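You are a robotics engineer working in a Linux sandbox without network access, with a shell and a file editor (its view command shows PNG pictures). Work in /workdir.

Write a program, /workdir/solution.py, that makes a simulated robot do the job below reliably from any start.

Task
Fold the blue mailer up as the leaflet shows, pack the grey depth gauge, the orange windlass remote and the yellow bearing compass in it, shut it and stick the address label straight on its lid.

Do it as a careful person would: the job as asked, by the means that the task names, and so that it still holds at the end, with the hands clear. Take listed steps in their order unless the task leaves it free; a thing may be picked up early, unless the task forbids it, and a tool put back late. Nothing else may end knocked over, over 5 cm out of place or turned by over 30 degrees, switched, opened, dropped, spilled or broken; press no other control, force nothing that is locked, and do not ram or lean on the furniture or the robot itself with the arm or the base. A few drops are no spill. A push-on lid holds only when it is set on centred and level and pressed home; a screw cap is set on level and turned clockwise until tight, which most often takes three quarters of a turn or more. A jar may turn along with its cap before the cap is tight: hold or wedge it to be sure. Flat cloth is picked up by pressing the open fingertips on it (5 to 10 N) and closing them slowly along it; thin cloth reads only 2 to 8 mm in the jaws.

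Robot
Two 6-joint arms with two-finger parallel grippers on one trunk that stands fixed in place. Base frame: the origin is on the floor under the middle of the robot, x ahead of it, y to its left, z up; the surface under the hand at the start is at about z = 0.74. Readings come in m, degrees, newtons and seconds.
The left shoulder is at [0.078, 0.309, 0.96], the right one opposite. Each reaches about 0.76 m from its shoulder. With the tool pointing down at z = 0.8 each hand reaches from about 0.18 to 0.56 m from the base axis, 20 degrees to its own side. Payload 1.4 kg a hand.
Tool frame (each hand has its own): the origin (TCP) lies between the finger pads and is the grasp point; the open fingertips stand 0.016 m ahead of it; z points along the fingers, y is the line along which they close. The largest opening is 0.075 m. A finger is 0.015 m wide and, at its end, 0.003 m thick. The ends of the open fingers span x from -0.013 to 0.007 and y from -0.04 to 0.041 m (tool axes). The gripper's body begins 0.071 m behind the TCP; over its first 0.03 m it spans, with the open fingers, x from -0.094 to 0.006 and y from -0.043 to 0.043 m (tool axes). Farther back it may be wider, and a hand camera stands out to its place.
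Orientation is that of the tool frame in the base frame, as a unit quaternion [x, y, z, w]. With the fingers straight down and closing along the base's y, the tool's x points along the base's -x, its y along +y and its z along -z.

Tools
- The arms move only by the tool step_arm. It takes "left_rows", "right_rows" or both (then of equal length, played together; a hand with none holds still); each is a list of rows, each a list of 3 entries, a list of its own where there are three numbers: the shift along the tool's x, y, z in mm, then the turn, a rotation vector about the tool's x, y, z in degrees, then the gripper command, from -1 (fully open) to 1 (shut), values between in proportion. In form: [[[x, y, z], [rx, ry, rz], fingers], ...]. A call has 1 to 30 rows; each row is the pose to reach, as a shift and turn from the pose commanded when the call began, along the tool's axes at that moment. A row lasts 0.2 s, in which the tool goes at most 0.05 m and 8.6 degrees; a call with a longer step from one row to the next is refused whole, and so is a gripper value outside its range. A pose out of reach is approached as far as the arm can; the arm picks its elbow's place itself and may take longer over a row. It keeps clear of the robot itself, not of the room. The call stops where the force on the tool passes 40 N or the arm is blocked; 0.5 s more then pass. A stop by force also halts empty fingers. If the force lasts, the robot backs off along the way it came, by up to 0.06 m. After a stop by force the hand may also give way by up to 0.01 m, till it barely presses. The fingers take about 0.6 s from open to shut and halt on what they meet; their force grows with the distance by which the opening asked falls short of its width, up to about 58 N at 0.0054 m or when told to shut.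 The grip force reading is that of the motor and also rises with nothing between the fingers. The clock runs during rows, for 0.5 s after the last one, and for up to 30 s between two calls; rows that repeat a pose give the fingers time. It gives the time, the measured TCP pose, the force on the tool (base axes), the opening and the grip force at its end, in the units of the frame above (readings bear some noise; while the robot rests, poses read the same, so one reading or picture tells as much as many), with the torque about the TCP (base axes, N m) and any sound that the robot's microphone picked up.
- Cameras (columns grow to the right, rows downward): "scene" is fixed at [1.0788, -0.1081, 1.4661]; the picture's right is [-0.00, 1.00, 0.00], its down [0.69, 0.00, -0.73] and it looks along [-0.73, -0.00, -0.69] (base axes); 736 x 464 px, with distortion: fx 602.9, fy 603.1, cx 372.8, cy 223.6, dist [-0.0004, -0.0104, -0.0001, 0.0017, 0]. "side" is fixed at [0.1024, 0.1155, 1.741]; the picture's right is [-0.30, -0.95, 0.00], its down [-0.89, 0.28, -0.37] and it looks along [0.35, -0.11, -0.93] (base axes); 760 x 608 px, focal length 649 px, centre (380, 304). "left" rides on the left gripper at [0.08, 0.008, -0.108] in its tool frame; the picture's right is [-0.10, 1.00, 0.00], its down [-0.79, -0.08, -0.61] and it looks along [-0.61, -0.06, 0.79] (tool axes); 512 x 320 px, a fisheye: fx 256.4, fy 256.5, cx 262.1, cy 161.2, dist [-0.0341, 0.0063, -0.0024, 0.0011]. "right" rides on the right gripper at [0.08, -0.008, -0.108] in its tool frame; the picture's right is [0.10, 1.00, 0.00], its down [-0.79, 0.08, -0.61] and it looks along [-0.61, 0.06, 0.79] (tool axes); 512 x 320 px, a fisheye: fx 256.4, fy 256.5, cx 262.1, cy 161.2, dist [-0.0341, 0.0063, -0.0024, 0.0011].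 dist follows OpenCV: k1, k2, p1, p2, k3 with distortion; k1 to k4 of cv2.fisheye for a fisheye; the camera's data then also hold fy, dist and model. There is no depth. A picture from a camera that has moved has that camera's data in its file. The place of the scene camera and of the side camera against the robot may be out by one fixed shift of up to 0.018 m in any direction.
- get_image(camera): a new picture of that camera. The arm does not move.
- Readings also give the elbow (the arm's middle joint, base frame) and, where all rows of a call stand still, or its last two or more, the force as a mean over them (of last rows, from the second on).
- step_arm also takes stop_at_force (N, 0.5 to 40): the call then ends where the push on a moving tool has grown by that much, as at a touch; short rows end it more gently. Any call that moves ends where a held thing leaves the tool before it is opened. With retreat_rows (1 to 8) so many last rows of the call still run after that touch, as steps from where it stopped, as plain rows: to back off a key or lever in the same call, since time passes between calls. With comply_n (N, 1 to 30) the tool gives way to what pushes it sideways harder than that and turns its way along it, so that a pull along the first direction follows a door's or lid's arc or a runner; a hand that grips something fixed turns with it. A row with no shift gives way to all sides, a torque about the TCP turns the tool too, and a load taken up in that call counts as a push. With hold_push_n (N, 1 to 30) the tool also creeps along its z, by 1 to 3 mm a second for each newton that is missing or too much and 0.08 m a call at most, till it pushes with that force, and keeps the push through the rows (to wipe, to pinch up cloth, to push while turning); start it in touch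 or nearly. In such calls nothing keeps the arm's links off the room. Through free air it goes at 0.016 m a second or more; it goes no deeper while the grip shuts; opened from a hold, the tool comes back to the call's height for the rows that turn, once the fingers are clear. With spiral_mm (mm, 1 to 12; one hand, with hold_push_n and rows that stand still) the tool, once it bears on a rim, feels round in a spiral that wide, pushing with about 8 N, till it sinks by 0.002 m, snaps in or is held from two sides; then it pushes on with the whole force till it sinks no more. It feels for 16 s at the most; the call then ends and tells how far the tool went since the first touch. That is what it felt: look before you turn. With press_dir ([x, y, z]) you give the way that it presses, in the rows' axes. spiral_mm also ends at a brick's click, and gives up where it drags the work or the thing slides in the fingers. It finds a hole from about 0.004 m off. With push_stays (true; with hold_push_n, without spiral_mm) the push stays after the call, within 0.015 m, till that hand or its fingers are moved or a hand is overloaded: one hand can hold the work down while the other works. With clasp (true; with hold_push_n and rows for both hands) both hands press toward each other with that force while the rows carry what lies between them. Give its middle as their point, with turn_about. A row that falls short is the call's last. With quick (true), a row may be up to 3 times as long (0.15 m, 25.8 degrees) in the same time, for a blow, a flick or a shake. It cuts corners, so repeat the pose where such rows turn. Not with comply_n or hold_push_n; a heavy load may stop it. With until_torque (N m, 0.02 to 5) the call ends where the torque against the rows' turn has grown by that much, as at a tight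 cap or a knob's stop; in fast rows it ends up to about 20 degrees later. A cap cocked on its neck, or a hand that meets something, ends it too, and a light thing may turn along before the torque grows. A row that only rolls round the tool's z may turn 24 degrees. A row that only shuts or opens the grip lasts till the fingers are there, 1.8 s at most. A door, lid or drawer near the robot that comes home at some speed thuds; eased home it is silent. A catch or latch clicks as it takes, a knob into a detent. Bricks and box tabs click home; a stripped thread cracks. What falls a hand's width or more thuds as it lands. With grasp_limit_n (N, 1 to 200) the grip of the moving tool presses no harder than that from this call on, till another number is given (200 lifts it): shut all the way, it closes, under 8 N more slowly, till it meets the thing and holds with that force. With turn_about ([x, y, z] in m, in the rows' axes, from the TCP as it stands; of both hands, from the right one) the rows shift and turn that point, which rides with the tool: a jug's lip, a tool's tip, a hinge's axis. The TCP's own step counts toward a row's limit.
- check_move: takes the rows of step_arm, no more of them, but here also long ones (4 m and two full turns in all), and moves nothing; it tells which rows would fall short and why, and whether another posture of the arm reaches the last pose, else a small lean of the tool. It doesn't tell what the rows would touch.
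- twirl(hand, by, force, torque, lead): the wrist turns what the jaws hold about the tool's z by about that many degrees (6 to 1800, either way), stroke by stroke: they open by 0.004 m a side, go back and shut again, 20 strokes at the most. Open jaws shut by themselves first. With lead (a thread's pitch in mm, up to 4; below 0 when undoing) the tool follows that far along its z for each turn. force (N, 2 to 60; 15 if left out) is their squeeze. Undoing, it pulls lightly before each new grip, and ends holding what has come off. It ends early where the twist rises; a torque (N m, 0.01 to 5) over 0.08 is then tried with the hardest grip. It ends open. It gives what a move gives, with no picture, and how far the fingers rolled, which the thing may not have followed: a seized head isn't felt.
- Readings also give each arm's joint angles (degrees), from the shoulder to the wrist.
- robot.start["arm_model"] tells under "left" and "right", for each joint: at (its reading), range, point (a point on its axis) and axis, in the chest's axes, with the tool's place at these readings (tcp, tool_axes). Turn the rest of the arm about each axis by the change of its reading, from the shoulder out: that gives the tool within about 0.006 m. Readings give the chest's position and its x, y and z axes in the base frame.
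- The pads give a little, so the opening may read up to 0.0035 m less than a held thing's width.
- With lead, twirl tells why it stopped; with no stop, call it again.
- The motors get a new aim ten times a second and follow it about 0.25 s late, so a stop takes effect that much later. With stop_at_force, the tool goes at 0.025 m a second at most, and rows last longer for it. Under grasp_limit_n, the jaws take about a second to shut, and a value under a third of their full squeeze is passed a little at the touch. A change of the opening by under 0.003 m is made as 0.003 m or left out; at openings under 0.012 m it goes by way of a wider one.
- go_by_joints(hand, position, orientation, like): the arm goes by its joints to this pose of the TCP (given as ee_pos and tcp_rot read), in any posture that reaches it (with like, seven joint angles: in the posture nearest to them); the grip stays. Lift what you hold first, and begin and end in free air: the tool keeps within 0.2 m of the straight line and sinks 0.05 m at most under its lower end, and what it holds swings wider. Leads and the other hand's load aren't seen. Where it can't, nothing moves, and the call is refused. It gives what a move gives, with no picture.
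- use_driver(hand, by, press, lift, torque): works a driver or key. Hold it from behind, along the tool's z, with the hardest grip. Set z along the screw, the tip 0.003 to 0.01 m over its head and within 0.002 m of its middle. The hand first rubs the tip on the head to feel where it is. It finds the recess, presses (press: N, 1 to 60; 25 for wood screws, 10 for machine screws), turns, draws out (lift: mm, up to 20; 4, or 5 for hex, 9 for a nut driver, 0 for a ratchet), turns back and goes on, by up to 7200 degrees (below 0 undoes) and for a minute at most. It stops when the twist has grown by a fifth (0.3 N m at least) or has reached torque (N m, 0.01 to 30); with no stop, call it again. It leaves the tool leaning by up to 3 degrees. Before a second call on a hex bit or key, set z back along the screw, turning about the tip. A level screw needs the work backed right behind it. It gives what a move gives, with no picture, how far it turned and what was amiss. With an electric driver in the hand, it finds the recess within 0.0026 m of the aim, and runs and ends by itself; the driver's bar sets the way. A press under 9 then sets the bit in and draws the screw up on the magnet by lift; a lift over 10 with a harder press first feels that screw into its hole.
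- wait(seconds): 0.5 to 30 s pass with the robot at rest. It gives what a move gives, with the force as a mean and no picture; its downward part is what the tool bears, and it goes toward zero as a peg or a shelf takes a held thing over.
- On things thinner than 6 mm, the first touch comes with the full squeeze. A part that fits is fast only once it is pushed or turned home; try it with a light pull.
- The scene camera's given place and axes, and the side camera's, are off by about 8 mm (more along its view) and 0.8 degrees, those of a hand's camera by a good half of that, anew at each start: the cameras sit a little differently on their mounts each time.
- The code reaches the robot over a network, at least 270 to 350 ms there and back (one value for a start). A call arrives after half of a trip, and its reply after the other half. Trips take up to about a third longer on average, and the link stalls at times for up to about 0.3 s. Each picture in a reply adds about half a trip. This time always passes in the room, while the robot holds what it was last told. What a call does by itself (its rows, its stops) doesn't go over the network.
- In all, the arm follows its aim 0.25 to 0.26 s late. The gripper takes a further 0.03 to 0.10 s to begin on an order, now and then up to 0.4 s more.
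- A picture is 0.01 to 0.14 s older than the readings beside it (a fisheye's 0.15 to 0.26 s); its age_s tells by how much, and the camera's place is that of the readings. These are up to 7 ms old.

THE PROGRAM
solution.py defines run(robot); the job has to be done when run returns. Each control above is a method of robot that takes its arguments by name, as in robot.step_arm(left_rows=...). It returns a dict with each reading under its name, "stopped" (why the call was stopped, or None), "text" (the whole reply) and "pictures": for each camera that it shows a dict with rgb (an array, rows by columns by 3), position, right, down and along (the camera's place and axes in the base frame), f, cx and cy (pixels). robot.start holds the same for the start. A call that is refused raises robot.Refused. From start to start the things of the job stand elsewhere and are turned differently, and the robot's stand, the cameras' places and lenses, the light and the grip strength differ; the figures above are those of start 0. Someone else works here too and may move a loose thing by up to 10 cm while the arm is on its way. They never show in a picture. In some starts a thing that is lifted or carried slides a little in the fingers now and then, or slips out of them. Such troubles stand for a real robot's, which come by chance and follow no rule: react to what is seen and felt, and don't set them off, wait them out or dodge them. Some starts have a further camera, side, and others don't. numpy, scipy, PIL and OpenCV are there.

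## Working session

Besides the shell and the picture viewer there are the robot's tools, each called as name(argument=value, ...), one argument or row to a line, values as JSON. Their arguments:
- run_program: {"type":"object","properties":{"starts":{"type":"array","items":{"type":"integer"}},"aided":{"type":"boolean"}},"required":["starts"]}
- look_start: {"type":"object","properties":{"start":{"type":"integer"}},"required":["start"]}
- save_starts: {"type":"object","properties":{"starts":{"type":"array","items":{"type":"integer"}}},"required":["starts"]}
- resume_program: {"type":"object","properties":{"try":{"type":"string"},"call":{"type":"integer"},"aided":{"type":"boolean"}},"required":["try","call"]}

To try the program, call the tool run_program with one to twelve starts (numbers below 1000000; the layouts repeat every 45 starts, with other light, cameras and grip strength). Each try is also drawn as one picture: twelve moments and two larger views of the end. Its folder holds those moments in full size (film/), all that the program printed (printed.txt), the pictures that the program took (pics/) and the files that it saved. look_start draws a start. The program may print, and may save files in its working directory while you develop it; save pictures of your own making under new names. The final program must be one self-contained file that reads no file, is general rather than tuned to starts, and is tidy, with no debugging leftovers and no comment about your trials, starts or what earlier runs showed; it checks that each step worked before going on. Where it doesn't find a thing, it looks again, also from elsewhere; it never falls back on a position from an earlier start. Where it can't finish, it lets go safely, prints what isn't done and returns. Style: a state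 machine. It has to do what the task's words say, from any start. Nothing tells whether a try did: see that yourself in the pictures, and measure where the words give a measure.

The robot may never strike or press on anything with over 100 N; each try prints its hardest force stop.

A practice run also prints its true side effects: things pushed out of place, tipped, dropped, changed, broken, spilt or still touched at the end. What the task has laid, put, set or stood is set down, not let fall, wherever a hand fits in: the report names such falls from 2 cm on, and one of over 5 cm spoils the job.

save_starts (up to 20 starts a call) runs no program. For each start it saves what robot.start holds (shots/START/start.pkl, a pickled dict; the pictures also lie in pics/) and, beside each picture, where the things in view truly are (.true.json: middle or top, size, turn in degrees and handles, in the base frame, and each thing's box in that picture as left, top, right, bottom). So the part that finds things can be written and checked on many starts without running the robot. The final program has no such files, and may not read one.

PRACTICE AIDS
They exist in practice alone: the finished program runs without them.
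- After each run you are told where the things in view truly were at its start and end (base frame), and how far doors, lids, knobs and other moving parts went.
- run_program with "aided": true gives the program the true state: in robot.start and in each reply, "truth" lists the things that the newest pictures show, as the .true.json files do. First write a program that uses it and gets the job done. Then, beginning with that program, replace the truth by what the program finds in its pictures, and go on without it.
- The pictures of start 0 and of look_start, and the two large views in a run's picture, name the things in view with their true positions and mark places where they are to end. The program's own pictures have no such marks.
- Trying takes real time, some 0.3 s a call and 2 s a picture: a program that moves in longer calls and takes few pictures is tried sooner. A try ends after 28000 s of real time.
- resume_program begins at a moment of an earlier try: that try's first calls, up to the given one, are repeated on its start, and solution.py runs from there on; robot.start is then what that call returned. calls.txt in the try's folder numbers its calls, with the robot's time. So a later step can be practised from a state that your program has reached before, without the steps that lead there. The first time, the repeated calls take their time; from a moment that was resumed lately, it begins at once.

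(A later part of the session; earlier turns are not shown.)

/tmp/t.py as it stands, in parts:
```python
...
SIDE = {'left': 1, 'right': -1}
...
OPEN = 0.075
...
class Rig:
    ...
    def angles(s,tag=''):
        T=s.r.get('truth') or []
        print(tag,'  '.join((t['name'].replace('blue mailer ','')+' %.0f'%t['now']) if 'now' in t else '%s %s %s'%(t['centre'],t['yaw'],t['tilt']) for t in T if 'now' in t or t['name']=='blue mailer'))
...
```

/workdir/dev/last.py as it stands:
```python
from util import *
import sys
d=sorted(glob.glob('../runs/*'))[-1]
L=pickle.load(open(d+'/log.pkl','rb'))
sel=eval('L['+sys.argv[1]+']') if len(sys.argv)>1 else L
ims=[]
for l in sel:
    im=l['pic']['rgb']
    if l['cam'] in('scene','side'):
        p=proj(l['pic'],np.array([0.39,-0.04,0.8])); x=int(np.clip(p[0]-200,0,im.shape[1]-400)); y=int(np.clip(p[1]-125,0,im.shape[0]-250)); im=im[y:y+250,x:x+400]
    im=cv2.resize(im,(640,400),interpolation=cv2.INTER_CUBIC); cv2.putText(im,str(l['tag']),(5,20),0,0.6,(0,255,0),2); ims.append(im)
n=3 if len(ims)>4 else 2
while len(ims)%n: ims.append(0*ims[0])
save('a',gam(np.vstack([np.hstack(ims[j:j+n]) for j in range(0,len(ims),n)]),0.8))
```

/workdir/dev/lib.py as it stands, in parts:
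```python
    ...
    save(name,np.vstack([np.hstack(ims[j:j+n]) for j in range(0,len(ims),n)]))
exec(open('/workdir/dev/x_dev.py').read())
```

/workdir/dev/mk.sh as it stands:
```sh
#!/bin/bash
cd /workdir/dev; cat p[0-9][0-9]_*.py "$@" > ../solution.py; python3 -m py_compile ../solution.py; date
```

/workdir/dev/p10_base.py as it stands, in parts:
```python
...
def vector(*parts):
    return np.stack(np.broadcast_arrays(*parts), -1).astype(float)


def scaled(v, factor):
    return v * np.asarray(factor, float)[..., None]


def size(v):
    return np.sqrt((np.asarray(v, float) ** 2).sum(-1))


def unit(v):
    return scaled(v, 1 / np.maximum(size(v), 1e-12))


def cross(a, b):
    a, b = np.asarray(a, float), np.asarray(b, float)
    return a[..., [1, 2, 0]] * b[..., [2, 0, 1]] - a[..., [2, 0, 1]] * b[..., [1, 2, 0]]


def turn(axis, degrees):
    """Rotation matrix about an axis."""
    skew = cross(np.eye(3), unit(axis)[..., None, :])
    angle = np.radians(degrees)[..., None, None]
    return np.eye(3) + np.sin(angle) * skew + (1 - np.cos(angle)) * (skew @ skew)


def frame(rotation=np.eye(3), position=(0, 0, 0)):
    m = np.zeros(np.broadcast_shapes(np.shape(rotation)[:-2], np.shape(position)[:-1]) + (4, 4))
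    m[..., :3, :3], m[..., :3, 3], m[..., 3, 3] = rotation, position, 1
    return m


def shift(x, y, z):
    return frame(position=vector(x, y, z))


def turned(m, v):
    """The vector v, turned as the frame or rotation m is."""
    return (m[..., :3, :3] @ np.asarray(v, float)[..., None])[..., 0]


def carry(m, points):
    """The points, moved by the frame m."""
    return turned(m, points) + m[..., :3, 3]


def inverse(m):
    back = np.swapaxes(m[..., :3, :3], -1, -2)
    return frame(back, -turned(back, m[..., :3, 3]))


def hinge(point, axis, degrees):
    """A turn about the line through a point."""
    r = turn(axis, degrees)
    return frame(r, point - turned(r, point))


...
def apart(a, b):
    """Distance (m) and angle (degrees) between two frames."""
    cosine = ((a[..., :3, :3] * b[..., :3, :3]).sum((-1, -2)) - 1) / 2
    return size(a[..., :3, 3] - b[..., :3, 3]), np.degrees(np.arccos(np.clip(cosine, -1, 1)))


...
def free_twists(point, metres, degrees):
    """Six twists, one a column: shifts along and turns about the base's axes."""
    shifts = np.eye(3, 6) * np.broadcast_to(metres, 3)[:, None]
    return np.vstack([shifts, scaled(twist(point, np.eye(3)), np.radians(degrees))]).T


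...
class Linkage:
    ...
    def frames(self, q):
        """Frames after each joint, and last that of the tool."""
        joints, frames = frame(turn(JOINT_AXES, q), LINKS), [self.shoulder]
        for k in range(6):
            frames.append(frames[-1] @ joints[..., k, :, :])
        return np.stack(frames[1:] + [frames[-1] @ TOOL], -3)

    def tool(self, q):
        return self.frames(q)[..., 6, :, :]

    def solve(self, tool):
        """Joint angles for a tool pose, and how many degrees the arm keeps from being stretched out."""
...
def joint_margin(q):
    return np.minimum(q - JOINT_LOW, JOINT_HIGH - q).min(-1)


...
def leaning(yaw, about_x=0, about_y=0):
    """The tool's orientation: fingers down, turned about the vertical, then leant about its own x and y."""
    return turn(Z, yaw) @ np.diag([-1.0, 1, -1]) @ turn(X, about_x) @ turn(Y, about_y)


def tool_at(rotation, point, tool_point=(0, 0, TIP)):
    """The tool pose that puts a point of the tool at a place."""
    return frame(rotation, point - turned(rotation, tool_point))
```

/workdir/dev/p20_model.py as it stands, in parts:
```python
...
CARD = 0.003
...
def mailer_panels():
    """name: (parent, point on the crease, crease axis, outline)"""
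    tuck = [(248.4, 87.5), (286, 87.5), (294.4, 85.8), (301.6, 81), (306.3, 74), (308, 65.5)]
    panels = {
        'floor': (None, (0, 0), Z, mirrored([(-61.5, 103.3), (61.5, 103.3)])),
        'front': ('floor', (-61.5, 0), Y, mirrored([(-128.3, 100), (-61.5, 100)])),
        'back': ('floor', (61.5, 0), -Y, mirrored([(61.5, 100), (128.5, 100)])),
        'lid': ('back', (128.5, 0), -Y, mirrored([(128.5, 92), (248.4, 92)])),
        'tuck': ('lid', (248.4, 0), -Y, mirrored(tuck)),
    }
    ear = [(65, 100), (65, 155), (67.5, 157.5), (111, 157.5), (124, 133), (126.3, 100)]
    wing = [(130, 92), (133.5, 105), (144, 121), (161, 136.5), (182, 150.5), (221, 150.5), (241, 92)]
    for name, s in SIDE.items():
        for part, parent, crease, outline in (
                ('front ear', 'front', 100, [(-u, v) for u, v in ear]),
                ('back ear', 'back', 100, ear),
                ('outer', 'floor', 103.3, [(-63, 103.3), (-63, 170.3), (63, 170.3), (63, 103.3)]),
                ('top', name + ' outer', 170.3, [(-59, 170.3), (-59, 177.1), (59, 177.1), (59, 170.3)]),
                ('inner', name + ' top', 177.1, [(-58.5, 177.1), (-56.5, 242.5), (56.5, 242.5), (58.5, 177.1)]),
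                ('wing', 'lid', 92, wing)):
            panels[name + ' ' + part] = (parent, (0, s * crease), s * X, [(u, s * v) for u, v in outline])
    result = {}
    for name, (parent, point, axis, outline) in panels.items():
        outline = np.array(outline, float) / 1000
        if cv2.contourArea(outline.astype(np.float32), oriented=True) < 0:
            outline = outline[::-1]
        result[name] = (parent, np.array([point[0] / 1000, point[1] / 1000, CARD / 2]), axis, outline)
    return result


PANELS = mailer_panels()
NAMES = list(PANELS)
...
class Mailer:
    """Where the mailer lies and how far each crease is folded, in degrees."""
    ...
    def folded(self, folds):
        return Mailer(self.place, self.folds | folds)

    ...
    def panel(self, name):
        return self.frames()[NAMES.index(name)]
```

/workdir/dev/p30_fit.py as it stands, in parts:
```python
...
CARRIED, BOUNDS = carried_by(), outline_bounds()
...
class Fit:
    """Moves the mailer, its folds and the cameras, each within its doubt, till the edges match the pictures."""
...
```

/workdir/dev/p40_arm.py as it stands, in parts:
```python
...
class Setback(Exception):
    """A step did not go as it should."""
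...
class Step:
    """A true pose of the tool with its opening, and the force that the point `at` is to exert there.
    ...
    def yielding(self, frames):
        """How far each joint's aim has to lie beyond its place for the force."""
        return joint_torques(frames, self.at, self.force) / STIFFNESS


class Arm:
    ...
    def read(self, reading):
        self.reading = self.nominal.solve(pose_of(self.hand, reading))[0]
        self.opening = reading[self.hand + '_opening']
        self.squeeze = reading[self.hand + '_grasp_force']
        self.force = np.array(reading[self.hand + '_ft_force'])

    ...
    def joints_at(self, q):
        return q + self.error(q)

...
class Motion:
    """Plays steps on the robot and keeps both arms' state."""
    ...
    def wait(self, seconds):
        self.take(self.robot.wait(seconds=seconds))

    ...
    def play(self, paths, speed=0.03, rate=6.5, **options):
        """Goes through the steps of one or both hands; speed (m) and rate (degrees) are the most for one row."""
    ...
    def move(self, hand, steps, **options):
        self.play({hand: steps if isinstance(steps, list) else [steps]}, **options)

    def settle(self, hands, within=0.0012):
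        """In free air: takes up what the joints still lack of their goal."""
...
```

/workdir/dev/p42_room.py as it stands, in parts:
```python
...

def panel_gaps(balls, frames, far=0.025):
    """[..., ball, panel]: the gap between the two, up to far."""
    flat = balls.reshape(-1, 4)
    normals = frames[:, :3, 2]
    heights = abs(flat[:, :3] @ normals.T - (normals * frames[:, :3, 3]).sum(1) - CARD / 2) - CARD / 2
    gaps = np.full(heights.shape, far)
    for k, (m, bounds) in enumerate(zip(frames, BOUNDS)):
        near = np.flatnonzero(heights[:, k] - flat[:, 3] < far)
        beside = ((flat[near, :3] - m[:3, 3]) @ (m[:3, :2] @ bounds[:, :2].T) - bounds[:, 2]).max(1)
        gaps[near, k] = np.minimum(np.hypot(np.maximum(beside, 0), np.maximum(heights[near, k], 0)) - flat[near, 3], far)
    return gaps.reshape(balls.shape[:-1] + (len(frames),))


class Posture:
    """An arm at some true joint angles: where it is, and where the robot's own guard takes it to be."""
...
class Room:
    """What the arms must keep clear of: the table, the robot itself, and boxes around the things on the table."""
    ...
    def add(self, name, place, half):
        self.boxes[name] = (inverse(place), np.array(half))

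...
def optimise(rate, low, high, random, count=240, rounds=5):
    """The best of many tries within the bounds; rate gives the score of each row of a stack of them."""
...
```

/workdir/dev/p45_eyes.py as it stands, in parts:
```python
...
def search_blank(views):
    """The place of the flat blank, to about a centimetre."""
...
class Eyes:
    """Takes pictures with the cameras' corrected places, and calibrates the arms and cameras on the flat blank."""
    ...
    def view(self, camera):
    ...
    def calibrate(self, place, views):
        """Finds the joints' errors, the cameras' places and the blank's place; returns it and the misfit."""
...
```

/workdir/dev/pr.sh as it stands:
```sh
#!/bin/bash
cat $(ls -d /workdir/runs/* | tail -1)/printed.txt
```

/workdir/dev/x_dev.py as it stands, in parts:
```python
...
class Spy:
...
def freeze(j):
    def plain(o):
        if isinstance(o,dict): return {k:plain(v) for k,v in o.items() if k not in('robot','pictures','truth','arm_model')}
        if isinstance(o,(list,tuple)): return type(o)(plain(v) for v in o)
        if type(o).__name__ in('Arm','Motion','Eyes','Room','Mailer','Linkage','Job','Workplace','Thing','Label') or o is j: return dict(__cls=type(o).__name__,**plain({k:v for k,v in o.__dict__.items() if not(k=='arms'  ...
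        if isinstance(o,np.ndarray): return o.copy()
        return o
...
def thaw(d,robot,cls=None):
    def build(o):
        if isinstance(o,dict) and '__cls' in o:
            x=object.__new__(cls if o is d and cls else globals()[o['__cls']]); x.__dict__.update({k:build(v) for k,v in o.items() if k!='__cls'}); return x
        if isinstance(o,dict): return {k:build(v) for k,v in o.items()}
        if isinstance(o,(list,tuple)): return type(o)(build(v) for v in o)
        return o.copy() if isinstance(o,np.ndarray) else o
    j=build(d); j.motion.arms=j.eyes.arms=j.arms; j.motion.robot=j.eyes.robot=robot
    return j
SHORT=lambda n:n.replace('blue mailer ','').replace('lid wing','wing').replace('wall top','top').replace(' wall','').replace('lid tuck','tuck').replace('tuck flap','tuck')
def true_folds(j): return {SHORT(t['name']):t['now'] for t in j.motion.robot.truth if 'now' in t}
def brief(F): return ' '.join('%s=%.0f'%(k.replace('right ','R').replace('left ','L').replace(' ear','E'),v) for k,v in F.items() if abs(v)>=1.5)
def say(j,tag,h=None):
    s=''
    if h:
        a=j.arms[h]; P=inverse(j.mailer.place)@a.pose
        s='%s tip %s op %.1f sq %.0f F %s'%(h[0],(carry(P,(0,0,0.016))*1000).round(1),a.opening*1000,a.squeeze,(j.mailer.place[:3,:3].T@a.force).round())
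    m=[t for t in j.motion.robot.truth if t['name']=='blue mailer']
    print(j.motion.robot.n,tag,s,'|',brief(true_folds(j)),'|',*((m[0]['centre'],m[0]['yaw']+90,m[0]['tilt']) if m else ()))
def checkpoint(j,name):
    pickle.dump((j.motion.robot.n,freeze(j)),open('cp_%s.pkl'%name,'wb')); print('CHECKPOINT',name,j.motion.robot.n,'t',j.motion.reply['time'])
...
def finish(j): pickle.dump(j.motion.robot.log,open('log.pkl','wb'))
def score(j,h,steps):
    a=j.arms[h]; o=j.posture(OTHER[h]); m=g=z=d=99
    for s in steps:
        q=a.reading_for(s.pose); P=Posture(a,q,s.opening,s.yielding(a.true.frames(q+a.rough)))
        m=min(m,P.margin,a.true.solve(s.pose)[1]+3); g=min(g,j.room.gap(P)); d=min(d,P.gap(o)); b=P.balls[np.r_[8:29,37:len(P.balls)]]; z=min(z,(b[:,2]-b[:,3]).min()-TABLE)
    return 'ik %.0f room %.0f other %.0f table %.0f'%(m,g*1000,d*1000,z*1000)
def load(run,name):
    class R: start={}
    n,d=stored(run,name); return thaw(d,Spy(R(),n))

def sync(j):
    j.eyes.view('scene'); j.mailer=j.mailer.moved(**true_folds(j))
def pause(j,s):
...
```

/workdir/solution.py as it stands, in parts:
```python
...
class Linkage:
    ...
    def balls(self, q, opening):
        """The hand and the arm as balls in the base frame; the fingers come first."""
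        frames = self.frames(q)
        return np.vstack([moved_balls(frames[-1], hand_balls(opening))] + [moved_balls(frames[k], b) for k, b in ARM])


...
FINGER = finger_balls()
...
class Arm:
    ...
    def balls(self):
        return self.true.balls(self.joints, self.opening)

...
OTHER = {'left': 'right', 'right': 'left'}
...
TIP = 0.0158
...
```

```bash
cd /workdir/dev; cat > p50_work.py <<'EOF'


# ---------------------------------------------------------------- moving about and watching the mailer

def level_doubt(place, metres, degrees, lift=0.0, tilt=0.0):
    return free_twists(place[:3, 3], (metres, metres, lift), (tilt, tilt, degrees))


class Manoeuvre:
    """Named lists of steps, and further margins and a liking by which to choose among such manoeuvres."""

    def __init__(self, margins=(), liking=0.0, **parts):
        self.parts, self.margins, self.liking = parts, margins, liking

    def __getitem__(self, name):
        return self.parts[name]

    @property
    def steps(self):
        return [step for part in self.parts.values() for step in part]


class Workplace:
    """The robot, the room and the mailer as they are known, and the ways to move among them and look again."""

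    def __init__(self, robot):
        self.motion = Motion(robot)
        self.arms = self.motion.arms
        self.eyes = Eyes(self.motion)
        self.room = Room()
        self.random = np.random.default_rng(0)
        self.mailer = None

    def posture(self, hand):
        arm = self.arms[hand]
        return Posture(arm, arm.joints_at(arm.goal), max(arm.opening, arm.grip), arm.load)

    def margins(self, hand, manoeuvre, other):
        """[..., margin]: the least margins of a manoeuvre, or of a stack of them."""
        arm, steps = self.arms[hand], [step for step in manoeuvre.steps if step.card is not None]
        solved = [arm.true.solve(step.pose) for step in steps]
        reach = np.min([np.minimum(joint_margin(joints) + 4, stretch - 3) for joints, stretch in solved], 0) / 10
        least = np.full(reach.shape + (6,), 2.0)
        least[..., 0] = reach
        near = reach > min(0, np.median(reach))
        least[~near, 1:] = -3
        for step, (joints, _) in zip(steps, solved):
            load = step.yielding(arm.true.frames(joints))
            posture = Posture(arm, joints[near], np.broadcast_to(step.opening, reach.shape)[near], load[near])
            least[near] = np.minimum(least[near], self.room.margins(posture, step.card.frames(), other, step.touch))
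        return np.concatenate([least] + [np.broadcast_to(m, reach.shape)[..., None] for m in manoeuvre.margins], -1)

    def plan(self, hand, build, bounds, other=None):
        """The arguments of build, within bounds, that give the best manoeuvre, and its least margin."""
        def rate(tries):
            manoeuvre = build(*tries.T)
            margins = self.margins(hand, manoeuvre, other)
            least = margins.min(-1)
            return (np.minimum(least, 0.9) + 0.3 * np.clip(margins, -3, 1.6).mean(-1)
                    + manoeuvre.liking * np.clip(least + 0.5, 0, 1))

        best = optimise(rate, *zip(*bounds), self.random)[0]
        return best, self.margins(hand, build(*best[:, None]), other).min()

    def travel(self, hand, pose, opening, held=None, settle=True):
        """Takes a hand through free air to a pose."""
        arm = self.arms[hand]
        way, angle = apart(arm.meant, pose)
        if way > 0.12 or angle > 25:
            arm.seen = np.zeros(6)
        end = arm.true.solve(pose)[0]
        route = self.room.route(arm, end, max(opening, arm.opening), self.mailer.frames(), self.posture(OTHER[hand]), held)
        if route is None:
            raise Setback(f'no free way for the {hand} hand')
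        self.motion.move(hand, [Step(arm.true.tool(joints), opening) for joints in route])
        if settle:
            self.motion.settle([hand])

    def park(self, hand, opening=OPEN):
        """Takes a hand aside, its camera toward the mailer."""
        s = SIDE[hand]
        self.travel(hand, frame(leaning(-70 * s, 0, -10), (0.31, 0.36 * s, 0.97)), opening, settle=False)

    def look(self, cameras, metres=0.003, degrees=1.0, folds=(), lift=0.0, tilt=0.0):
        """Fits the mailer to new pictures; the arguments say how far it may be from where it was taken to be."""
        views = [self.eyes.view(camera) for camera in cameras]
        doubt = {name: 0.7 for name in NAMES[1:]} | dict(folds)
        fit = self.eyes.fit(self.mailer, views, level_doubt(self.mailer.place, metres, degrees, lift, tilt), doubt)
        self.mailer = fit.mailer
        return fit

    def sights_of(self, hand, count):
        """Joint angles from which a hand's camera looks at the blank."""
        yaw, about_x, about_y, u, v, height = self.random.uniform(
            (-180, -45, -40, -0.08, -0.06, 0.18), (180, 45, 35, 0.16, 0.14, 0.3), (60 * count, 6)).T
        rotation = leaning(yaw, about_x, about_y)
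        gaze = turned(rotation, (-0.61, 0, 0.79))
        eye = carry(self.mailer.place, vector(u, SIDE[hand] * v, 0)) + scaled(gaze, height / gaze[:, 2])
        joints, stretch = self.arms[hand].true.solve(tool_at(rotation, eye, (0.08, 0, -0.108)))
        good = (gaze[:, 2] < -0.6) & (rotation[:, 2, 2] < -0.6) & (np.minimum(joint_margin(joints), stretch) > 8)
        return joints[good][:count]

    def next_sights(self, seen):
        """For both hands at once: the sights most unlike those so far that a straight move leads to."""
        card, choices = self.mailer.frames(), []
        starts = {hand: arm.joints_at(arm.goal) for hand, arm in self.arms.items()}
        for pair in zip(*(self.sights_of(hand, 400) for hand in SIDE)):
            ends = dict(zip(SIDE, pair))
            postures = {hand: Posture(self.arms[hand], np.linspace(starts[hand], ends[hand], 16), OPEN) for hand in SIDE}
            margins = np.min([self.room.margins(postures[hand], card, postures[OTHER[hand]])[:, 1:].min(1)
                              for hand in SIDE], 0)
            if margins[-1] > 1.6 and margins.min() > min(1.6, margins[0] - 0.1):
                novelty = sum(min([80.0] + [size(ends[hand] - old[hand]) for old in seen]) for hand in SIDE)
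                choices.append((novelty - 0.25 * max(abs(ends[hand] - starts[hand]).sum() for hand in SIDE), ends))
                if len(choices) == 6:
                    break
        if not choices:
            raise Setback('no free place to look at the blank from')
        return max(choices, key=lambda choice: choice[0])[1]

    def find_blank(self):
        """The flat blank's place from the fixed cameras; returns their views."""
        views = [self.eyes.view(camera) for camera in self.eyes.fixed]
        place = search_blank(views)
        fit = Fit(Mailer(place), views, level_doubt(place, 0.012, 2.5), {})
        if fit.quality < 0.35:
            raise Setback('the flat mailer is not to be seen')
        self.mailer = fit.mailer
        return views

    def survey(self):
        """Looks at the flat blank from many sides with both hands, to learn where the hands truly are."""
        self.find_blank()
        place = self.mailer.place
        self.room.add('leaflet', place @ shift(0.5, 0, 0.17), (0.15, 0.3, 0.17))
        self.room.add('all', place @ shift(0, 0, 0), (0.5, 0.2, 0.015))
        for hand, s in SIDE.items():
            self.room.add(hand, place @ shift(0.15, 0.42 * s, 0.045), (0.35, 0.24, 0.045))
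        seen, views = [], []
        for _ in range(8):
            seen.append(self.next_sights(seen))
            self.motion.play({hand: [Step(arm.true.tool(seen[-1][hand]), OPEN)] * 2 for hand, arm in self.arms.items()},
                             speed=0.035)
            views += [self.eyes.view(hand) for hand in SIDE]
        views += [self.eyes.view(camera) for camera in self.eyes.fixed]
        place, self.sizes = self.eyes.calibrate(place, views)
        self.mailer = Mailer(place)
        for name in ('all', *SIDE):
            del self.room.boxes[name]
        if not self.eyes.calibrated:
            raise Setback('the views of the blank do not agree')
EOF
sed -i 's/def panel_gaps(balls, frames, far=0.025)/def panel_gaps(balls, frames, far=0.03)/' p42_room.py
cat > p55_flap.py <<'EOF'


# ---------------------------------------------------------------- ways to fold a flap
# Each of these builds a manoeuvre from a few numbers, or a stack of manoeuvres from arrays of them.

FINGER_RIM = np.array([(x, side * np.interp(-z, (-0.016, 0, 0.03, 0.055), (0.0025, 0.004, 0.012, 0.022)), z)
                       for z in np.arange(TIP, -0.05, -0.003) for x in (0.007, z - 0.021) for side in (1, -1)])


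class Flap:
    """A panel's own frame: x runs out from its crease, y along the crease, z out of its inner face."""

    def __init__(self, mailer, name):
        _, point, axis, outline = PANELS[name]
        self.flat = frame(np.array([cross(Z, axis), -axis, Z]).T, point)
        self.frame, self.name = mailer.panel(name) @ self.flat, name
        self.axes, self.run = self.frame[:3, :3], -axis.sum()
        self.length = float(((outline - point[:2]) @ self.flat[:2, 0]).max())

    def point(self, along, out, up=0.0):
        """along is the blank's u or v, whichever runs along the crease."""
        return carry(self.frame, vector(out, self.run * along, up))

    def folding(self, degrees):
        """The motion of the flap when it is folded further."""
        return hinge(self.frame[:3, 3], -self.axes[:, 1], degrees)

    def inside(self, along, out, way=None):
        """How far a point lies inside the outline, or how far it is from there to the outline along a way."""
        bounds = BOUNDS[NAMES.index(self.name)]
        bounds = bounds[size(bounds[:, :2]) > 0]
        depths = bounds[:, 2] - carry(self.flat, vector(out, self.run * along, 0))[..., :2] @ bounds[:, :2].T
        if way is not None:
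            depths = depths / np.maximum(turned(self.flat, way)[..., :2] @ bounds[:, :2].T, 0.01)
        return depths.min(-1)


def corner(lean):
    """The x of the fingertip's corner that leads when the tool leans about its y."""
    return 0.0005 - 0.0055 * np.tanh(lean / 3)


def sign(x):
    return np.where(x < 0, -1.0, 1.0)


def backed_off(pose, distance):
    return pose @ shift(0, 0, -distance)


def edge_pinch(mailer, name, along, flip, lean, top):
    """Lifts a flat flap: one fingertip bears down beside its crease while the other squeezes its edge."""
    flap, flip, inner, press = Flap(mailer, name), sign(flip), 0.003, 17
    span = flap.length - inner
    wide = min(OPEN, span + 0.008)
    touch = [n for n in NAMES if CARRIED[NAMES.index(n), NAMES.index(name)]]
    rotation = flap.axes @ turn(Y, math.degrees(CARD / span)) @ leaning(-90 * flip, 0, lean)

    def step(angle, opening, height=0.0, force=0, share=0.0, told=None, card=None):
        foot, moved = flap.point(along, inner, CARD / 2 + height), flap.folding(angle)
        pose = tool_at(rotation, foot, vector(corner(lean), -flip * opening / 2, TIP))
        return Step(moved @ pose, opening, -force * Z, carry(moved, foot) + share * opening * flap.axes[:, 0],
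                    card, touch, told)

    return Manoeuvre(
        liking=top / 60 - (lean / 50) ** 2,
        hover=[step(0, wide, 0.016, card=mailer)],
        land=[step(0, wide), step(0, wide, 0, press, 0.2, card=mailer)],
        squeeze=[step(0, span, 0, press, 0.2, 0.03)] * 3,
        lift=[step(top * k / 12, span, 0, press, 0, 0.03, mailer if k % 6 == 0 else None) for k in range(1, 13)],
        leave=[step(top, OPEN, 0, press / 2), step(top, OPEN, card=mailer), step(top, OPEN, 0.035, card=mailer)])


def crank(states, name, along, out, slant, flip, skew=0, press=2):
    """Takes a flap by its faces and carries it through the states; the jaws meet it askew by skew degrees."""
    first, last, touch = Flap(states[0], name), Flap(states[-1], name), [name]
    heading = turn(Z, slant)
    rotation = heading @ turn(Y, 90) @ leaning(90 - 90 * sign(flip))
    depth = np.clip(first.inside(along, out, heading[..., 0]), 0, 0.06)

    def grip(state):
        flap = Flap(state, name)
        return tool_at(flap.axes @ rotation, flap.point(along, out))

    reach = np.minimum(first.length - out, depth + 0.012)
    meeting = hinge(first.point(along, out + reach / 2), -first.axes[:, 1], skew) @ grip(states[0])
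    wide = np.minimum(0.02 + reach * math.sin(math.radians(abs(skew))), OPEN)
    held = states[0].folded({name: states[0].folds[name] + skew})
    return Manoeuvre(
        margins=[(first.inside(along, out) - 0.008) / 0.007, (0.045 - depth) / 0.015],
        hover=[Step(backed_off(meeting, depth + 0.014), wide, card=states[0])],
        enter=[Step(meeting, wide, card=states[0], touch=touch)],
        shut=[Step(grip(held), CARD, card=held, touch=touch, told=0)] * 2,
        fold=[Step(grip(state), CARD, -press * Z, first.point(along, 0), state, touch, 0) for state in states[1:-1]],
        ease=[Step(grip(states[-1]), CARD, card=states[-1], touch=touch, told=0)],
        leave=[Step(backed_off(grip(states[-1]), back), 0.022, card=states[-1], touch=touch)
               for back in (0, 0, depth + 0.016)])


def bearing(flap, rotation, along, depth, clear=0.0):
    """The pose in which the shut fingers bear on a flap's edge or outer face, and the way that they push."""
    local = flap.axes.T @ rotation
    past = local[..., 2, 2] < 0
    down = unit(vector(np.where(past, local[..., 0, 2], -1), 0, local[..., 2, 2] * past))
    away = vector(np.maximum(-down[..., 2], 1e-3), 0, np.minimum(down[..., 0], -0.05))
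    tip = vector(flap.length, flap.run * along, 0) + scaled(down, depth)
    rim = (FINGER_RIM - (0, 0, TIP)) @ np.swapaxes(local, -1, -2) + tip[..., None, :]
    needed = np.minimum((-CARD / 2 - rim[..., 2]) / away[..., 2:], (flap.length - rim[..., 0]) / away[..., :1]).max(-1)
    pose = flap.frame @ tool_at(local, tip + scaled(away, needed + clear))
    return pose, -away @ flap.axes.T, np.minimum((-away[..., 2] - 0.15) / 0.3, (0.02 - needed) / 0.008)


def push(states, name, along, depth, *angles):
    """Folds a flap through the states with the shut fingers; angles are those of the tool at the start and end."""
    begin, end, touch, margins = np.array(angles[:3]), np.array(angles[3:]), [name], []
    first, top = states[0].folds[name], max(state.folds[name] for state in states)

    def step(state, clear=0.0, force=0.0):
        share = (state.folds[name] - first) / (top - first)
        rotation = states[0].place[:3, :3] @ leaning(*(begin + share * (end - begin)))
        pose, way, margin = bearing(Flap(state, name), rotation, along, depth, clear)
        margins.append(margin)
        return Step(pose, 0, way * force, card=state, touch=touch)

    enter, fold, leave = step(states[0], 0.006), [step(state, 0, 2) for state in states[:-1]], step(states[-1], 0.008)
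    return Manoeuvre(
        margins=[np.min(margins, 0)], liking=-(abs(end - begin).sum(0) / 300) ** 2,
        hover=[Step(backed_off(enter.pose, depth + 0.014), 0, card=states[0], touch=touch)], enter=[enter], fold=fold,
        leave=[leave, Step(backed_off(leave.pose, depth + 0.016), 0, card=states[-1], touch=touch)])


def bear_down(states, u, v, yaw, lean, opening=0.04, press=15):
    """Holds the mailer down with both fingertips on its floor."""
    place = states[0].place
    pose = place @ tool_at(leaning(yaw, 0, lean), vector(u, v, CARD), vector(corner(lean), 0, TIP))
    across = abs(turned(turn(Z, yaw), Y)) * (opening / 2 + 0.002)
    return Manoeuvre(
        margins=[np.minimum(0.06 - abs(u) - across[..., 0], 0.095 - abs(v) - across[..., 1]) / 0.006],
        hover=[Step(shift(0, 0, 0.025) @ pose, opening, card=states[0])],
        land=[Step(pose, opening), Step(pose, opening, -press * Z)],
        stay=[Step(pose, opening, -press * Z, card=state, touch=['floor']) for state in states],
        leave=[Step(pose, opening), Step(shift(0, 0, 0.025) @ pose, opening, card=states[-1])])
EOF
python3 - <<'EOF'
s=open('x_dev.py').read()
a=s.index('def score('); b=s.index('def load(')
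s=s[:a]+s[b:]
s=s.replace("j.mailer.moved(**true_folds(j))","j.mailer.folded(true_folds(j))")
s=s.replace("j.motion.robot=j.eyes.robot=robot\n","j.motion.robot=j.eyes.robot=robot; j.random=np.random.default_rng(1)\n")
s=s.replace("('robot','pictures','truth','arm_model')","('robot','pictures','truth','arm_model','random')")
s+='''
MN='ik own other things table card'.split()
def report(j,h,build,p,other=None): return '%s %s'%(np.round(p,3),j.margins(h,build(*np.array(p)[:,None]),other)[0].round(1))
'''
open('x_dev.py','w').write(s)
EOF
cat > t1.py <<'EOF'
from lib import *
j=load('018','survey'); m=j.mailer
def go(tag,h,build,bounds,other=None):
    t=time.time(); p,s=j.plan(h,build,bounds,other); print(tag,h,'%.2f'%s,report(j,h,build,p,other),'%.1fs'%(time.time()-t)); return p
for h in SIDE:
    go('pinch front',h,lambda *p:edge_pinch(m,'front',*p),[(-.085,.085),(-1,1),(-35,35),(25,60)])
    go('pinch inner',h,lambda *p:edge_pinch(m,h+' inner',*p),[(-.012,.012),(-1,1),(-35,35),(25,60)])
    go('pinch ear',h,lambda *p:edge_pinch(m,h+' back ear',*p),[(.075,.10),(-1,1),(-35,35),(25,60)])
    n=h+' back ear'; S=[m.folded({n:a}) for a in (30,70,90,110,130,150,88)]
    go('crank ear',h,lambda *p:crank(S,n,*p,skew=25),[(.07,.12),(.015,.05),(-60,60),(-1,1)])
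    S=[m.folded({'front':a}) for a in (20,35,50,70,90,110,130,150,88)]
    go('push front',h,lambda *p:push(S,'front',*p),[(-.085,.085),(.012,.02)]+[(-180,180),(-50,50),(-45,45)]*2)
    for top in (110,130,150):
        S=[m.folded({'front':a}) for a in (20,70,90,110,top,top*.58)]
        go('crank front %d'%top,h,lambda *p:crank(S,'front',*p,skew=30),[(-.09,.09),(.02,.055),(-80,80),(-1,1)])
EOF
python3 t1.py
```

```text
pinch front left 0.90 [  0.077  -0.582 -12.937  51.22 ] [0.9 1.5 2.  2.  2.  1.6] 0.8s
pinch inner left 0.91 [ 0.001  0.644 -8.285 43.194] [0.9 1.6 2.  2.  2.  2. ] 0.7s
pinch ear left 0.93 [  0.075   0.97  -13.246  31.291] [0.9 2.  2.  2.  2.  2. ] 0.7s
crank ear left -3.00 [ 0.12   0.046 48.549  0.823] [-2.3 -3.  -3.  -3.  -3.  -3.  -1.5  3. ] 1.1s
push front left 1.06 [  0.002   0.015 -94.703  -8.052  -1.601 -94.697  -7.511 -27.047] [4.2 1.8 2.  2.  2.  2.  1.1] 1.6s
crank front 110 left -1.66 [ -0.09    0.055 -64.5    -1.   ] [ 0.4 -1.7  2.  -1.7 -1.4 -0.8  0.3  1.2] 1.6s
crank front 130 left -0.91 [ -0.09    0.055 -60.045  -0.533] [ 1.2 -0.9  2.  -0.9 -0.8 -0.9  0.3  1.4] 1.6s
crank front 150 left -2.46 [ -0.083   0.055 -39.267  -0.633] [ 0.6 -2.5  2.  -1.8 -2.5 -1.5  0.5  2. ] 1.5s
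pinch front right 0.90 [-0.084 -0.08   4.182 36.096] [0.9 2.  2.  2.  2.  2. ] 0.9s
pinch inner right 1.13 [-0.012 -0.392 -3.676 60.   ] [1.6 2.  2.  2.  1.5 1.1] 0.9s
pinch ear right 0.92 [  0.075  -0.102 -20.136  60.   ] [0.9 2.  2.  2.  1.5 1.1] 0.8s
crank ear right -0.92 [  0.107   0.05  -16.562   0.579] [-0.7  2.   2.   2.  -0.7 -0.9 -0.1  2.5] 1.2s
push front right 1.49 [ -0.05    0.014  76.432  12.633 -21.779  76.183 -14.298 -22.423] [2.1 2.  2.  2.  2.  2.  1.5] 1.8s
crank front 110 right 0.03 [-0.058  0.055 45.258 -0.208] [1.1 0.1 2.  0.3 0.9 0.  0.6 1.9] 1.8s
crank front 130 right -0.20 [ 0.023  0.055 53.502 -0.777] [ 1.2  0.6  2.   1.2 -0.  -0.2  0.5  1.7] 1.6s
crank front 150 right -3.00 [ 0.065  0.055 49.238 -0.183] [-2.4 -3.  -3.  -3.  -3.  -3.   0.5  1.8] 1.1s
```

```bash
cd /workdir/dev; python3 - <<'EOF'
s=open('p50_work.py').read()
s=s.replace('''    def margins(self, hand, manoeuvre, other):''','''    def sweep(self, hand, manoeuvre):
        """All the room that an arm takes in a manoeuvre, as one posture."""
        arm, steps = self.arms[hand], [step for step in manoeuvre.steps if step.card is not None]
        posture = Posture(arm, np.array([arm.true.solve(step.pose)[0] for step in steps]),
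                          np.array([step.opening for step in steps]))
        keep = np.r_[0:2 * len(FINGER):3, 2 * len(FINGER):posture.balls.shape[1]]
        posture.balls, posture.told = posture.balls[:, keep].reshape(-1, 4), posture.told[:, keep].reshape(-1, 4)
        return posture

    def margins(self, hand, manoeuvre, other):''')
open('p50_work.py','w').write(s)
EOF
cat > x_do.py <<'EOF'
PUSH_ANGLES=[(-180,180),(-50,50),(-45,45)]*2
def best_hand(j,build,bounds,hands=SIDE,bonus=lambda p:0):
    R=[(h,*j.plan(h,build,bounds)) for h in hands]
    h,p,s=max(R,key=lambda r:min(r[2],0.8)+bonus(r[1])); print('  plan',h,report(j,h,build,p)); return h,p
def errs(j):
    T=true_folds(j); return ' '.join('%s %.0f/%.0f'%(k,j.mailer.folds[k],v) for k,v in T.items() if abs(v-j.mailer.folds[k])>1.5)
def see(j,cams,*a,**k):
    f=j.look(cams,*a,**k); print('  look',cams,'q %.2f'%f.quality,j.mailer.place[:2,3].round(4),errs(j)); return f
def arrive(j,h,make,**k):
    s=make()['hover'][0]; j.travel(h,s.pose,s.opening); see(j,[h],**k); M=make()
    j.motion.move(h,M['hover']); j.motion.settle([h]); return M
def clear(j,h):
    if j.arms[h].pose[2,3]<0.93: j.park(h)
def do_pinch(j,name,along,hands=SIDE,hold=0):
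    build=lambda *p:edge_pinch(j.mailer,name,*p)
    h,p=best_hand(j,build,[along,(-1,1),(-35,35),(25,60)],hands,lambda p:p[3]/60); clear(j,OTHER[h])
    M=arrive(j,h,lambda:build(*p))
    j.motion.move(h,M['land'],speed=0.006)
    j.motion.move(h,M['squeeze'],grasp_limit_n=6); say(j,'squeeze',h)
    j.motion.move(h,M['lift'],grasp_limit_n=6,rate=3); say(j,'lift',h)
    if hold: j.motion.wait(hold)
    j.motion.move(h,M['leave'],grasp_limit_n=200)
    j.mailer=j.mailer.folded({name:0.5*p[3]-3}); see(j,[h,'scene'],folds={name:8}); say(j,'pinched '+name); return h
def do_hold(j,h,states,other,u=(-.05,.05),v=(-.09,.09)):
    build=lambda *p:bear_down([j.mailer.folded(s.folds) for s in states],*p)
    p,s=j.plan(h,build,[u,v,(-180,180),(-40,40)],other); print('  hold',h,report(j,h,build,p,other))
    M=build(*p); j.travel(h,M['hover'][0].pose,0.04,settle=False); j.motion.move(h,M['land'],speed=0.008); return M
def do_push(j,name,along,angles,hands=SIDE,hold=6,**k):
    S=lambda:[j.mailer.folded({name:a}) for a in [j.mailer.folds[name]]+[a for a in angles[:-1] if a>j.mailer.folds[name]+5]+[angles[-1]]]
    build=lambda *p:push(S(),name,*p); bounds=[along,(.012,.02)]+PUSH_ANGLES
    h,p=best_hand(j,build,bounds,hands); o=OTHER[h]; clear(j,h)
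    H=do_hold(j,o,S(),j.sweep(h,build(*p)),**k)
    p,s=j.plan(h,build,bounds,j.posture(o)); print('  plan',h,report(j,h,build,p,j.posture(o)))
    M=arrive(j,h,lambda:build(*p),folds={name:3})
    j.motion.move(h,M['enter'],speed=0.012)
    for st in M['fold']:
        j.motion.move(h,st,speed=0.008); j.eyes.view('scene'); say(j,'push %.0f lag %.1f'%(st.card.folds[name],1000*apart(j.arms[h].pose,st.pose)[0]),h)
    j.motion.wait(hold)
    j.motion.move(h,[st for st in M['fold'][::-1] if st.card.folds[name]>angles[-1]]+M['leave'],speed=0.015)
    j.mailer=j.mailer.folded({name:angles[-1]}); see(j,[h,'scene'],folds={name:8}); say(j,'pushed '+name)
    return h,H
EOF
cat > e14.py <<'EOF'
def run(robot):
    j=begin(robot,Workplace,('018','survey'))
    try:
        do_pinch(j,'front',(-.085,.085)); checkpoint(j,'pinched')
        h,H=do_push(j,'front',(-.085,.085),(40,55,70,90,110,130,150,88))
        j.motion.move(OTHER[h],H['leave']); checkpoint(j,'front')
    finally: finish(j)
EOF
./mk.sh x_dev.py x_do.py e14.py
```

```text
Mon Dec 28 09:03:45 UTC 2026
```

resume_program(
  try="018_start14",
  call=33,
  aided=true,
)

```text
start 14: the program ran to its end; ended at 144 s after 42 calls; force stops 0; side effects: none; picture: runs/022_start14/film.png
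truly, at the start (base frame, m): blue mailer middle [0.394, -0.033, 0.741], turned -76.0 degrees; grey depth gauge middle [0.628, 0.269, 0.758], turned -97.0 degrees; blue mailer inside top [0.397, -0.032, 0.743], turned -76.0 degrees; orange windlass remote middle [0.538, 0.275, 0.758], turned -90.0 degrees; yellow bearing compass middle [0.454, 0.281, 0.758], turned -94.0 degrees; address label middle [0.533, -0.335, 0.815], turned -53.0 degrees; blue mailer front wall middle [0.302, -0.057, 0.741], turned to 0.0 degrees (shut 90.0, open 0.0); blue mailer right front ear middle [0.334, -0.18, 0.741], turned to -0.0 degrees (shut 90.0, open 0.0); blue mailer right outer wall middle [0.427, -0.166, 0.741], turned to 0.0 degrees (shut 90.0, open 0.0); blue mailer right wall top middle [0.436, -0.202, 0.741], turned to 0.0 degrees (shut 90.0, open 0.0); blue mailer right inner wall middle [0.445, -0.237, 0.741], turned to 0.0 degrees (shut 90.0, open 0.0); blue mailer left front ear middle [0.271, 0.067, 0.741], turned to -0.0 degrees (shut 90.0, open 0.0); blue mailer right back ear middle [0.516, -0.134, 0.741], turned to 0.0 degrees (shut 90.0, open 0.0); blue mailer back wall middle [0.486, -0.01, 0.741], turned to -0.0 degrees (shut 90.0, open 0.0); blue mailer left outer wall middle [0.36, 0.099, 0.741], turned to 0.0 degrees (shut 90.0, open 0.0); blue mailer left wall top middle [0.351, 0.135, 0.741], turned to 0.0 degrees (shut 90.0, open 0.0)
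truly, at the end (base frame, m): blue mailer middle [0.39, -0.034, 0.742], turned -75.0 degrees; grey depth gauge middle [0.628, 0.269, 0.758], turned -97.0 degrees; blue mailer inside top [0.394, -0.033, 0.743], turned -75.0 degrees; orange windlass remote middle [0.538, 0.275, 0.758], turned -90.0 degrees; yellow bearing compass middle [0.454, 0.281, 0.758], turned -94.0 degrees; address label middle [0.533, -0.335, 0.815], turned -53.0 degrees; blue mailer right outer wall middle [0.425, -0.166, 0.742], turned to 0.0 degrees (shut 90.0, open 0.0); blue mailer right back ear middle [0.513, -0.133, 0.742], turned to 0.0 degrees (shut 90.0, open 0.0); blue mailer right wall top middle [0.434, -0.202, 0.742], turned to -0.1 degrees (shut 90.0, open 0.0); blue mailer front wall middle [0.298, -0.058, 0.742], turned to 0.0 degrees (shut 90.0, open 0.0); blue mailer back wall middle [0.482, -0.01, 0.741], turned to 0.0 degrees (shut 90.0, open 0.0); blue mailer right inner wall middle [0.443, -0.237, 0.742], turned to 0.1 degrees (shut 90.0, open 0.0); blue mailer right front ear middle [0.331, -0.181, 0.742], turned to 0.0 degrees (shut 90.0, open 0.0); blue mailer left front ear middle [0.267, 0.066, 0.742], turned to 0.1 degrees (shut 90.0, open 0.0); blue mailer right lid wing middle [0.602, -0.099, 0.742], turned to 0.0 degrees (shut 90.0, open 0.0); blue mailer lid middle [0.572, 0.014, 0.742], turned to 0.0 degrees (shut 90.0, open 0.0)
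truly, parts that move: blue mailer front wall turns from 90 (shut) to 0 (open) degrees: 0 at the start, 0 to 0 on the way, 0 at the end; blue mailer right front ear turns from 90 (shut) to 0 (open) degrees: -0 at the start, -0 to -0 on the way, 0 at the end; blue mailer right outer wall turns from 90 (shut) to 0 (open) degrees: 0 at the start, 0 to 0 on the way, 0 at the end; blue mailer right wall top turns from 90 (shut) to 0 (open) degrees: 0 at the start, -0.1 to 0 on the way, -0.1 at the end; blue mailer right inner wall turns from 90 (shut) to 0 (open) degrees: 0 at the start, 0 to 0.1 on the way, 0.1 at the end; blue mailer left front ear turns from 90 (shut) to 0 (open) degrees: -0 at the start, -0 to 0.1 on the way, 0.1 at the end; blue mailer right back ear turns from 90 (shut) to 0 (open) degrees: 0 at the start, 0 to 0 on the way, 0 at the end; blue mailer back wall turns from 90 (shut) to 0 (open) degrees: -0 at the start, -0.1 to -0 on the way, 0 at the end
  plan left [  0.077  -0.582 -12.937  51.22 ] [0.9 1.5 2.  2.  2.  1.6]
  look ['left'] q 0.80 [ 0.38  -0.033] 
40 squeeze l tip [-103.1   73.     0.4] op 59.7 sq 8 F [-1. -1. 16.] |  | [0.392, -0.034, 0.742] 14.0 0
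41 lift l tip [-80.2  74.3  11. ] op 30.0 sq 0 F [-2.  1. 12.] |  | [0.39, -0.034, 0.742] 15.0 0
  look ['left', 'scene'] q 0.85 [ 0.377 -0.034] 
44 pinched front  |  | [0.39, -0.034, 0.742] 15.0 0
CHECKPOINT pinched 44 t 78.3
  plan left [  -0.043    0.012 -101.412   -1.135   -0.024  -29.231   21.596  -13.179] [ 1.9  1.6  2.   2.  -0.4  2.  -0.3]
  hold right [  0.039  -0.09  -83.449  40.   ] [ 3.7  2.  -0.7  2.   0.1 -0.2 -0.1]
  plan left [   0.002    0.012  -90.731    0.519    0.166 -102.095  -42.271   -5.692] [ 3.9  1.1  1.8  1.5 -0.4  2.  -0.3]
  look ['left'] q 0.97 [ 0.377 -0.034] 
56 push -1 lag 12.3 l tip [-151.4    2.9   -0.6] op 0.0 sq 45 F [-4.  0.  4.] |  | [0.39, -0.034, 0.742] 15.0 0
58 push 40 lag 8.8 l tip [-105.9    2.3   34.7] op 0.0 sq 45 F [ 1.  1. -0.] |  | [0.39, -0.034, 0.742] 15.0 0
60 push 55 lag 9.7 l tip [-92.    1.7  45.9] op 0.0 sq 46 F [-0. -1.  1.] |  | [0.39, -0.034, 0.742] 15.0 0
62 push 70 lag 12.1 l tip [-74.1   1.5  55.5] op 0.0 sq 46 F [-0. -2.  0.] |  | [0.39, -0.034, 0.742] 15.0 0
64 push 90 lag 10.3 l tip [-56.2   4.5  59.1] op 0.0 sq 45 F [-1. -1. -1.] |  | [0.39, -0.034, 0.742] 15.0 0
66 push 110 lag 8.7 l tip [-38.6   5.5  55.4] op 0.0 sq 45 F [-1. -0. -0.] |  | [0.39, -0.034, 0.742] 15.0 0
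68 push 130 lag 5.0 l tip [-25.    4.1  48.2] op 0.0 sq 46 F [ 0. -0.  0.] |  | [0.39, -0.034, 0.742] 15.0 0
70 push 150 lag 6.9 l tip [-14.2   7.3  27.2] op 0.0 sq 45 F [-0.  1.  1.] |  | [0.39, -0.034, 0.742] 15.0 0
  look ['left', 'scene'] q 0.68 [ 0.377 -0.034] front 96/0
74 pushed front  |  | [0.39, -0.034, 0.742] 15.0 0
CHECKPOINT front 75 t 144.3
```

```bash
cd /workdir/dev; ./pr.sh | head -12; python3 last.py
```

```text
  plan left [  0.077  -0.582 -12.937  51.22 ] [0.9 1.5 2.  2.  2.  1.6]
  look ['left'] q 0.80 [ 0.38  -0.033] 
40 squeeze l tip [-103.1   73.     0.4] op 59.7 sq 8 F [-1. -1. 16.] |  | [0.392, -0.034, 0.742] 14.0 0
41 lift l tip [-80.2  74.3  11. ] op 30.0 sq 0 F [-2.  1. 12.] |  | [0.39, -0.034, 0.742] 15.0 0
  look ['left', 'scene'] q 0.85 [ 0.377 -0.034] 
44 pinched front  |  | [0.39, -0.034, 0.742] 15.0 0
CHECKPOINT pinched 44 t 78.3
  plan left [  -0.043    0.012 -101.412   -1.135   -0.024  -29.231   21.596  -13.179] [ 1.9  1.6  2.   2.  -0.4  2.  -0.3]
  hold right [  0.039  -0.09  -83.449  40.   ] [ 3.7  2.  -0.7  2.   0.1 -0.2 -0.1]
  plan left [   0.002    0.012  -90.731    0.519    0.166 -102.095  -42.271   -5.692] [ 3.9  1.1  1.8  1.5 -0.4  2.  -0.3]
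  look ['left'] q 0.97 [ 0.377 -0.034] 
56 push -1 lag 12.3 l tip [-151.4    2.9   -0.6] op 0.0 sq 45 F [-4.  0.  4.] |  | [0.39, -0.034, 0.742] 15.0 0
```

```bash
cd /workdir/dev; cat > e15.py <<'EOF'
def trial(j,h,name,along,flip,lean,e,P,S,share=0.15,ramp=False,top=10):
    def mk():
        flap=Flap(j.mailer,name); span=flap.length-e
        def step(angle,out=0,tilt=0,height=0,force=0,sh=0,told=None):
            rotation=flap.axes@turn(Y,math.degrees(CARD/span)+tilt)@leaning(-90*flip,0,lean)
            foot=flap.point(along,flap.length+out,-CARD/2+height); mv=flap.folding(angle)
            pose=tool_at(rotation,foot,(corner(lean),flip*span/2,TIP))
            return Step(mv@pose,span,-force*Z,carry(mv@pose,(corner(lean),flip*span*(sh-0.5),TIP)),told=told)
        return step
    step=mk(); s=step(0,0.004,3,0.015)
    j.travel(h,s.pose,s.opening); j.look([h]); step=mk()
    j.motion.move(h,step(0,0.004,3,0.015)); j.motion.settle([h])
    j.motion.move(h,[step(0,0.004,3,0,0),step(0,0.004,3,0,2,1),step(0,-0.001,3,0,0.5,1),step(0,-0.002,3,0,0.5,1)],speed=0.005)
    def rep(tag):
        a=j.arms[h]; T=inverse(j.mailer.place)@a.pose
        print('   %-8s'%tag,'in',(1000*carry(T,(corner(lean),-flip*a.opening/2,TIP))).round(1),'out',(1000*carry(T,(corner(lean),flip*a.opening/2,TIP))).round(1),'op %.1f sq %.1f'%(a.opening*1000,a.squeeze),(j.mailer.place[:3,:3].T@a.force).round(),brief(true_folds(j)))
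    print(h,name,'along',along,'flip',flip,'lean',lean,'e',e,'P',P,'S',S,'share',share); rep('drag')
    j.motion.move(h,[step(0,-0.001,0,0,3,0.5),step(0,-0.001,0,0,P,share)],speed=0.008); rep('press')
    for s in ([S] if not ramp else (4,6,8,11,14,18)):
        j.motion.move(h,[step(0,-0.001,0,0,P,share,0.03)]*3,grasp_limit_n=s); rep('sq %d'%s)
    if not ramp:
        for t in (top/2,top):
            j.motion.move(h,[step(t,-0.001,0,0,P,0,0.03)]*2,grasp_limit_n=S,rate=2.5); j.eyes.view('scene'); rep('lift %d'%t)
        j.motion.move(h,[step(0,-0.001,0,0,P,0,0.03)],grasp_limit_n=S,rate=2.5)
    j.motion.move(h,[step(0,-0.001,0,0,P,0,OPEN),step(0,0,0,0,0,0,OPEN),step(0,0,0,0.02,0,0,OPEN)],grasp_limit_n=200)
def run(robot):
    j=begin(robot,Workplace,('018','survey'))
    try:
        trial(j,'left','front',0.07,-1,0,0.0,17,6,ramp=True)
        for lean,e,P,S in ((0,0,17,6),(-13,0,17,6),(-13,0.004,17,6),(-13,-0.004,17,6),(15,0,17,6),(0,0,25,10)):
            trial(j,'left','front',0.07,-1,lean,e,P,S)
    finally: finish(j)
EOF
./mk.sh x_dev.py x_do.py e15.py
```

```text
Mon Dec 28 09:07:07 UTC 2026
```

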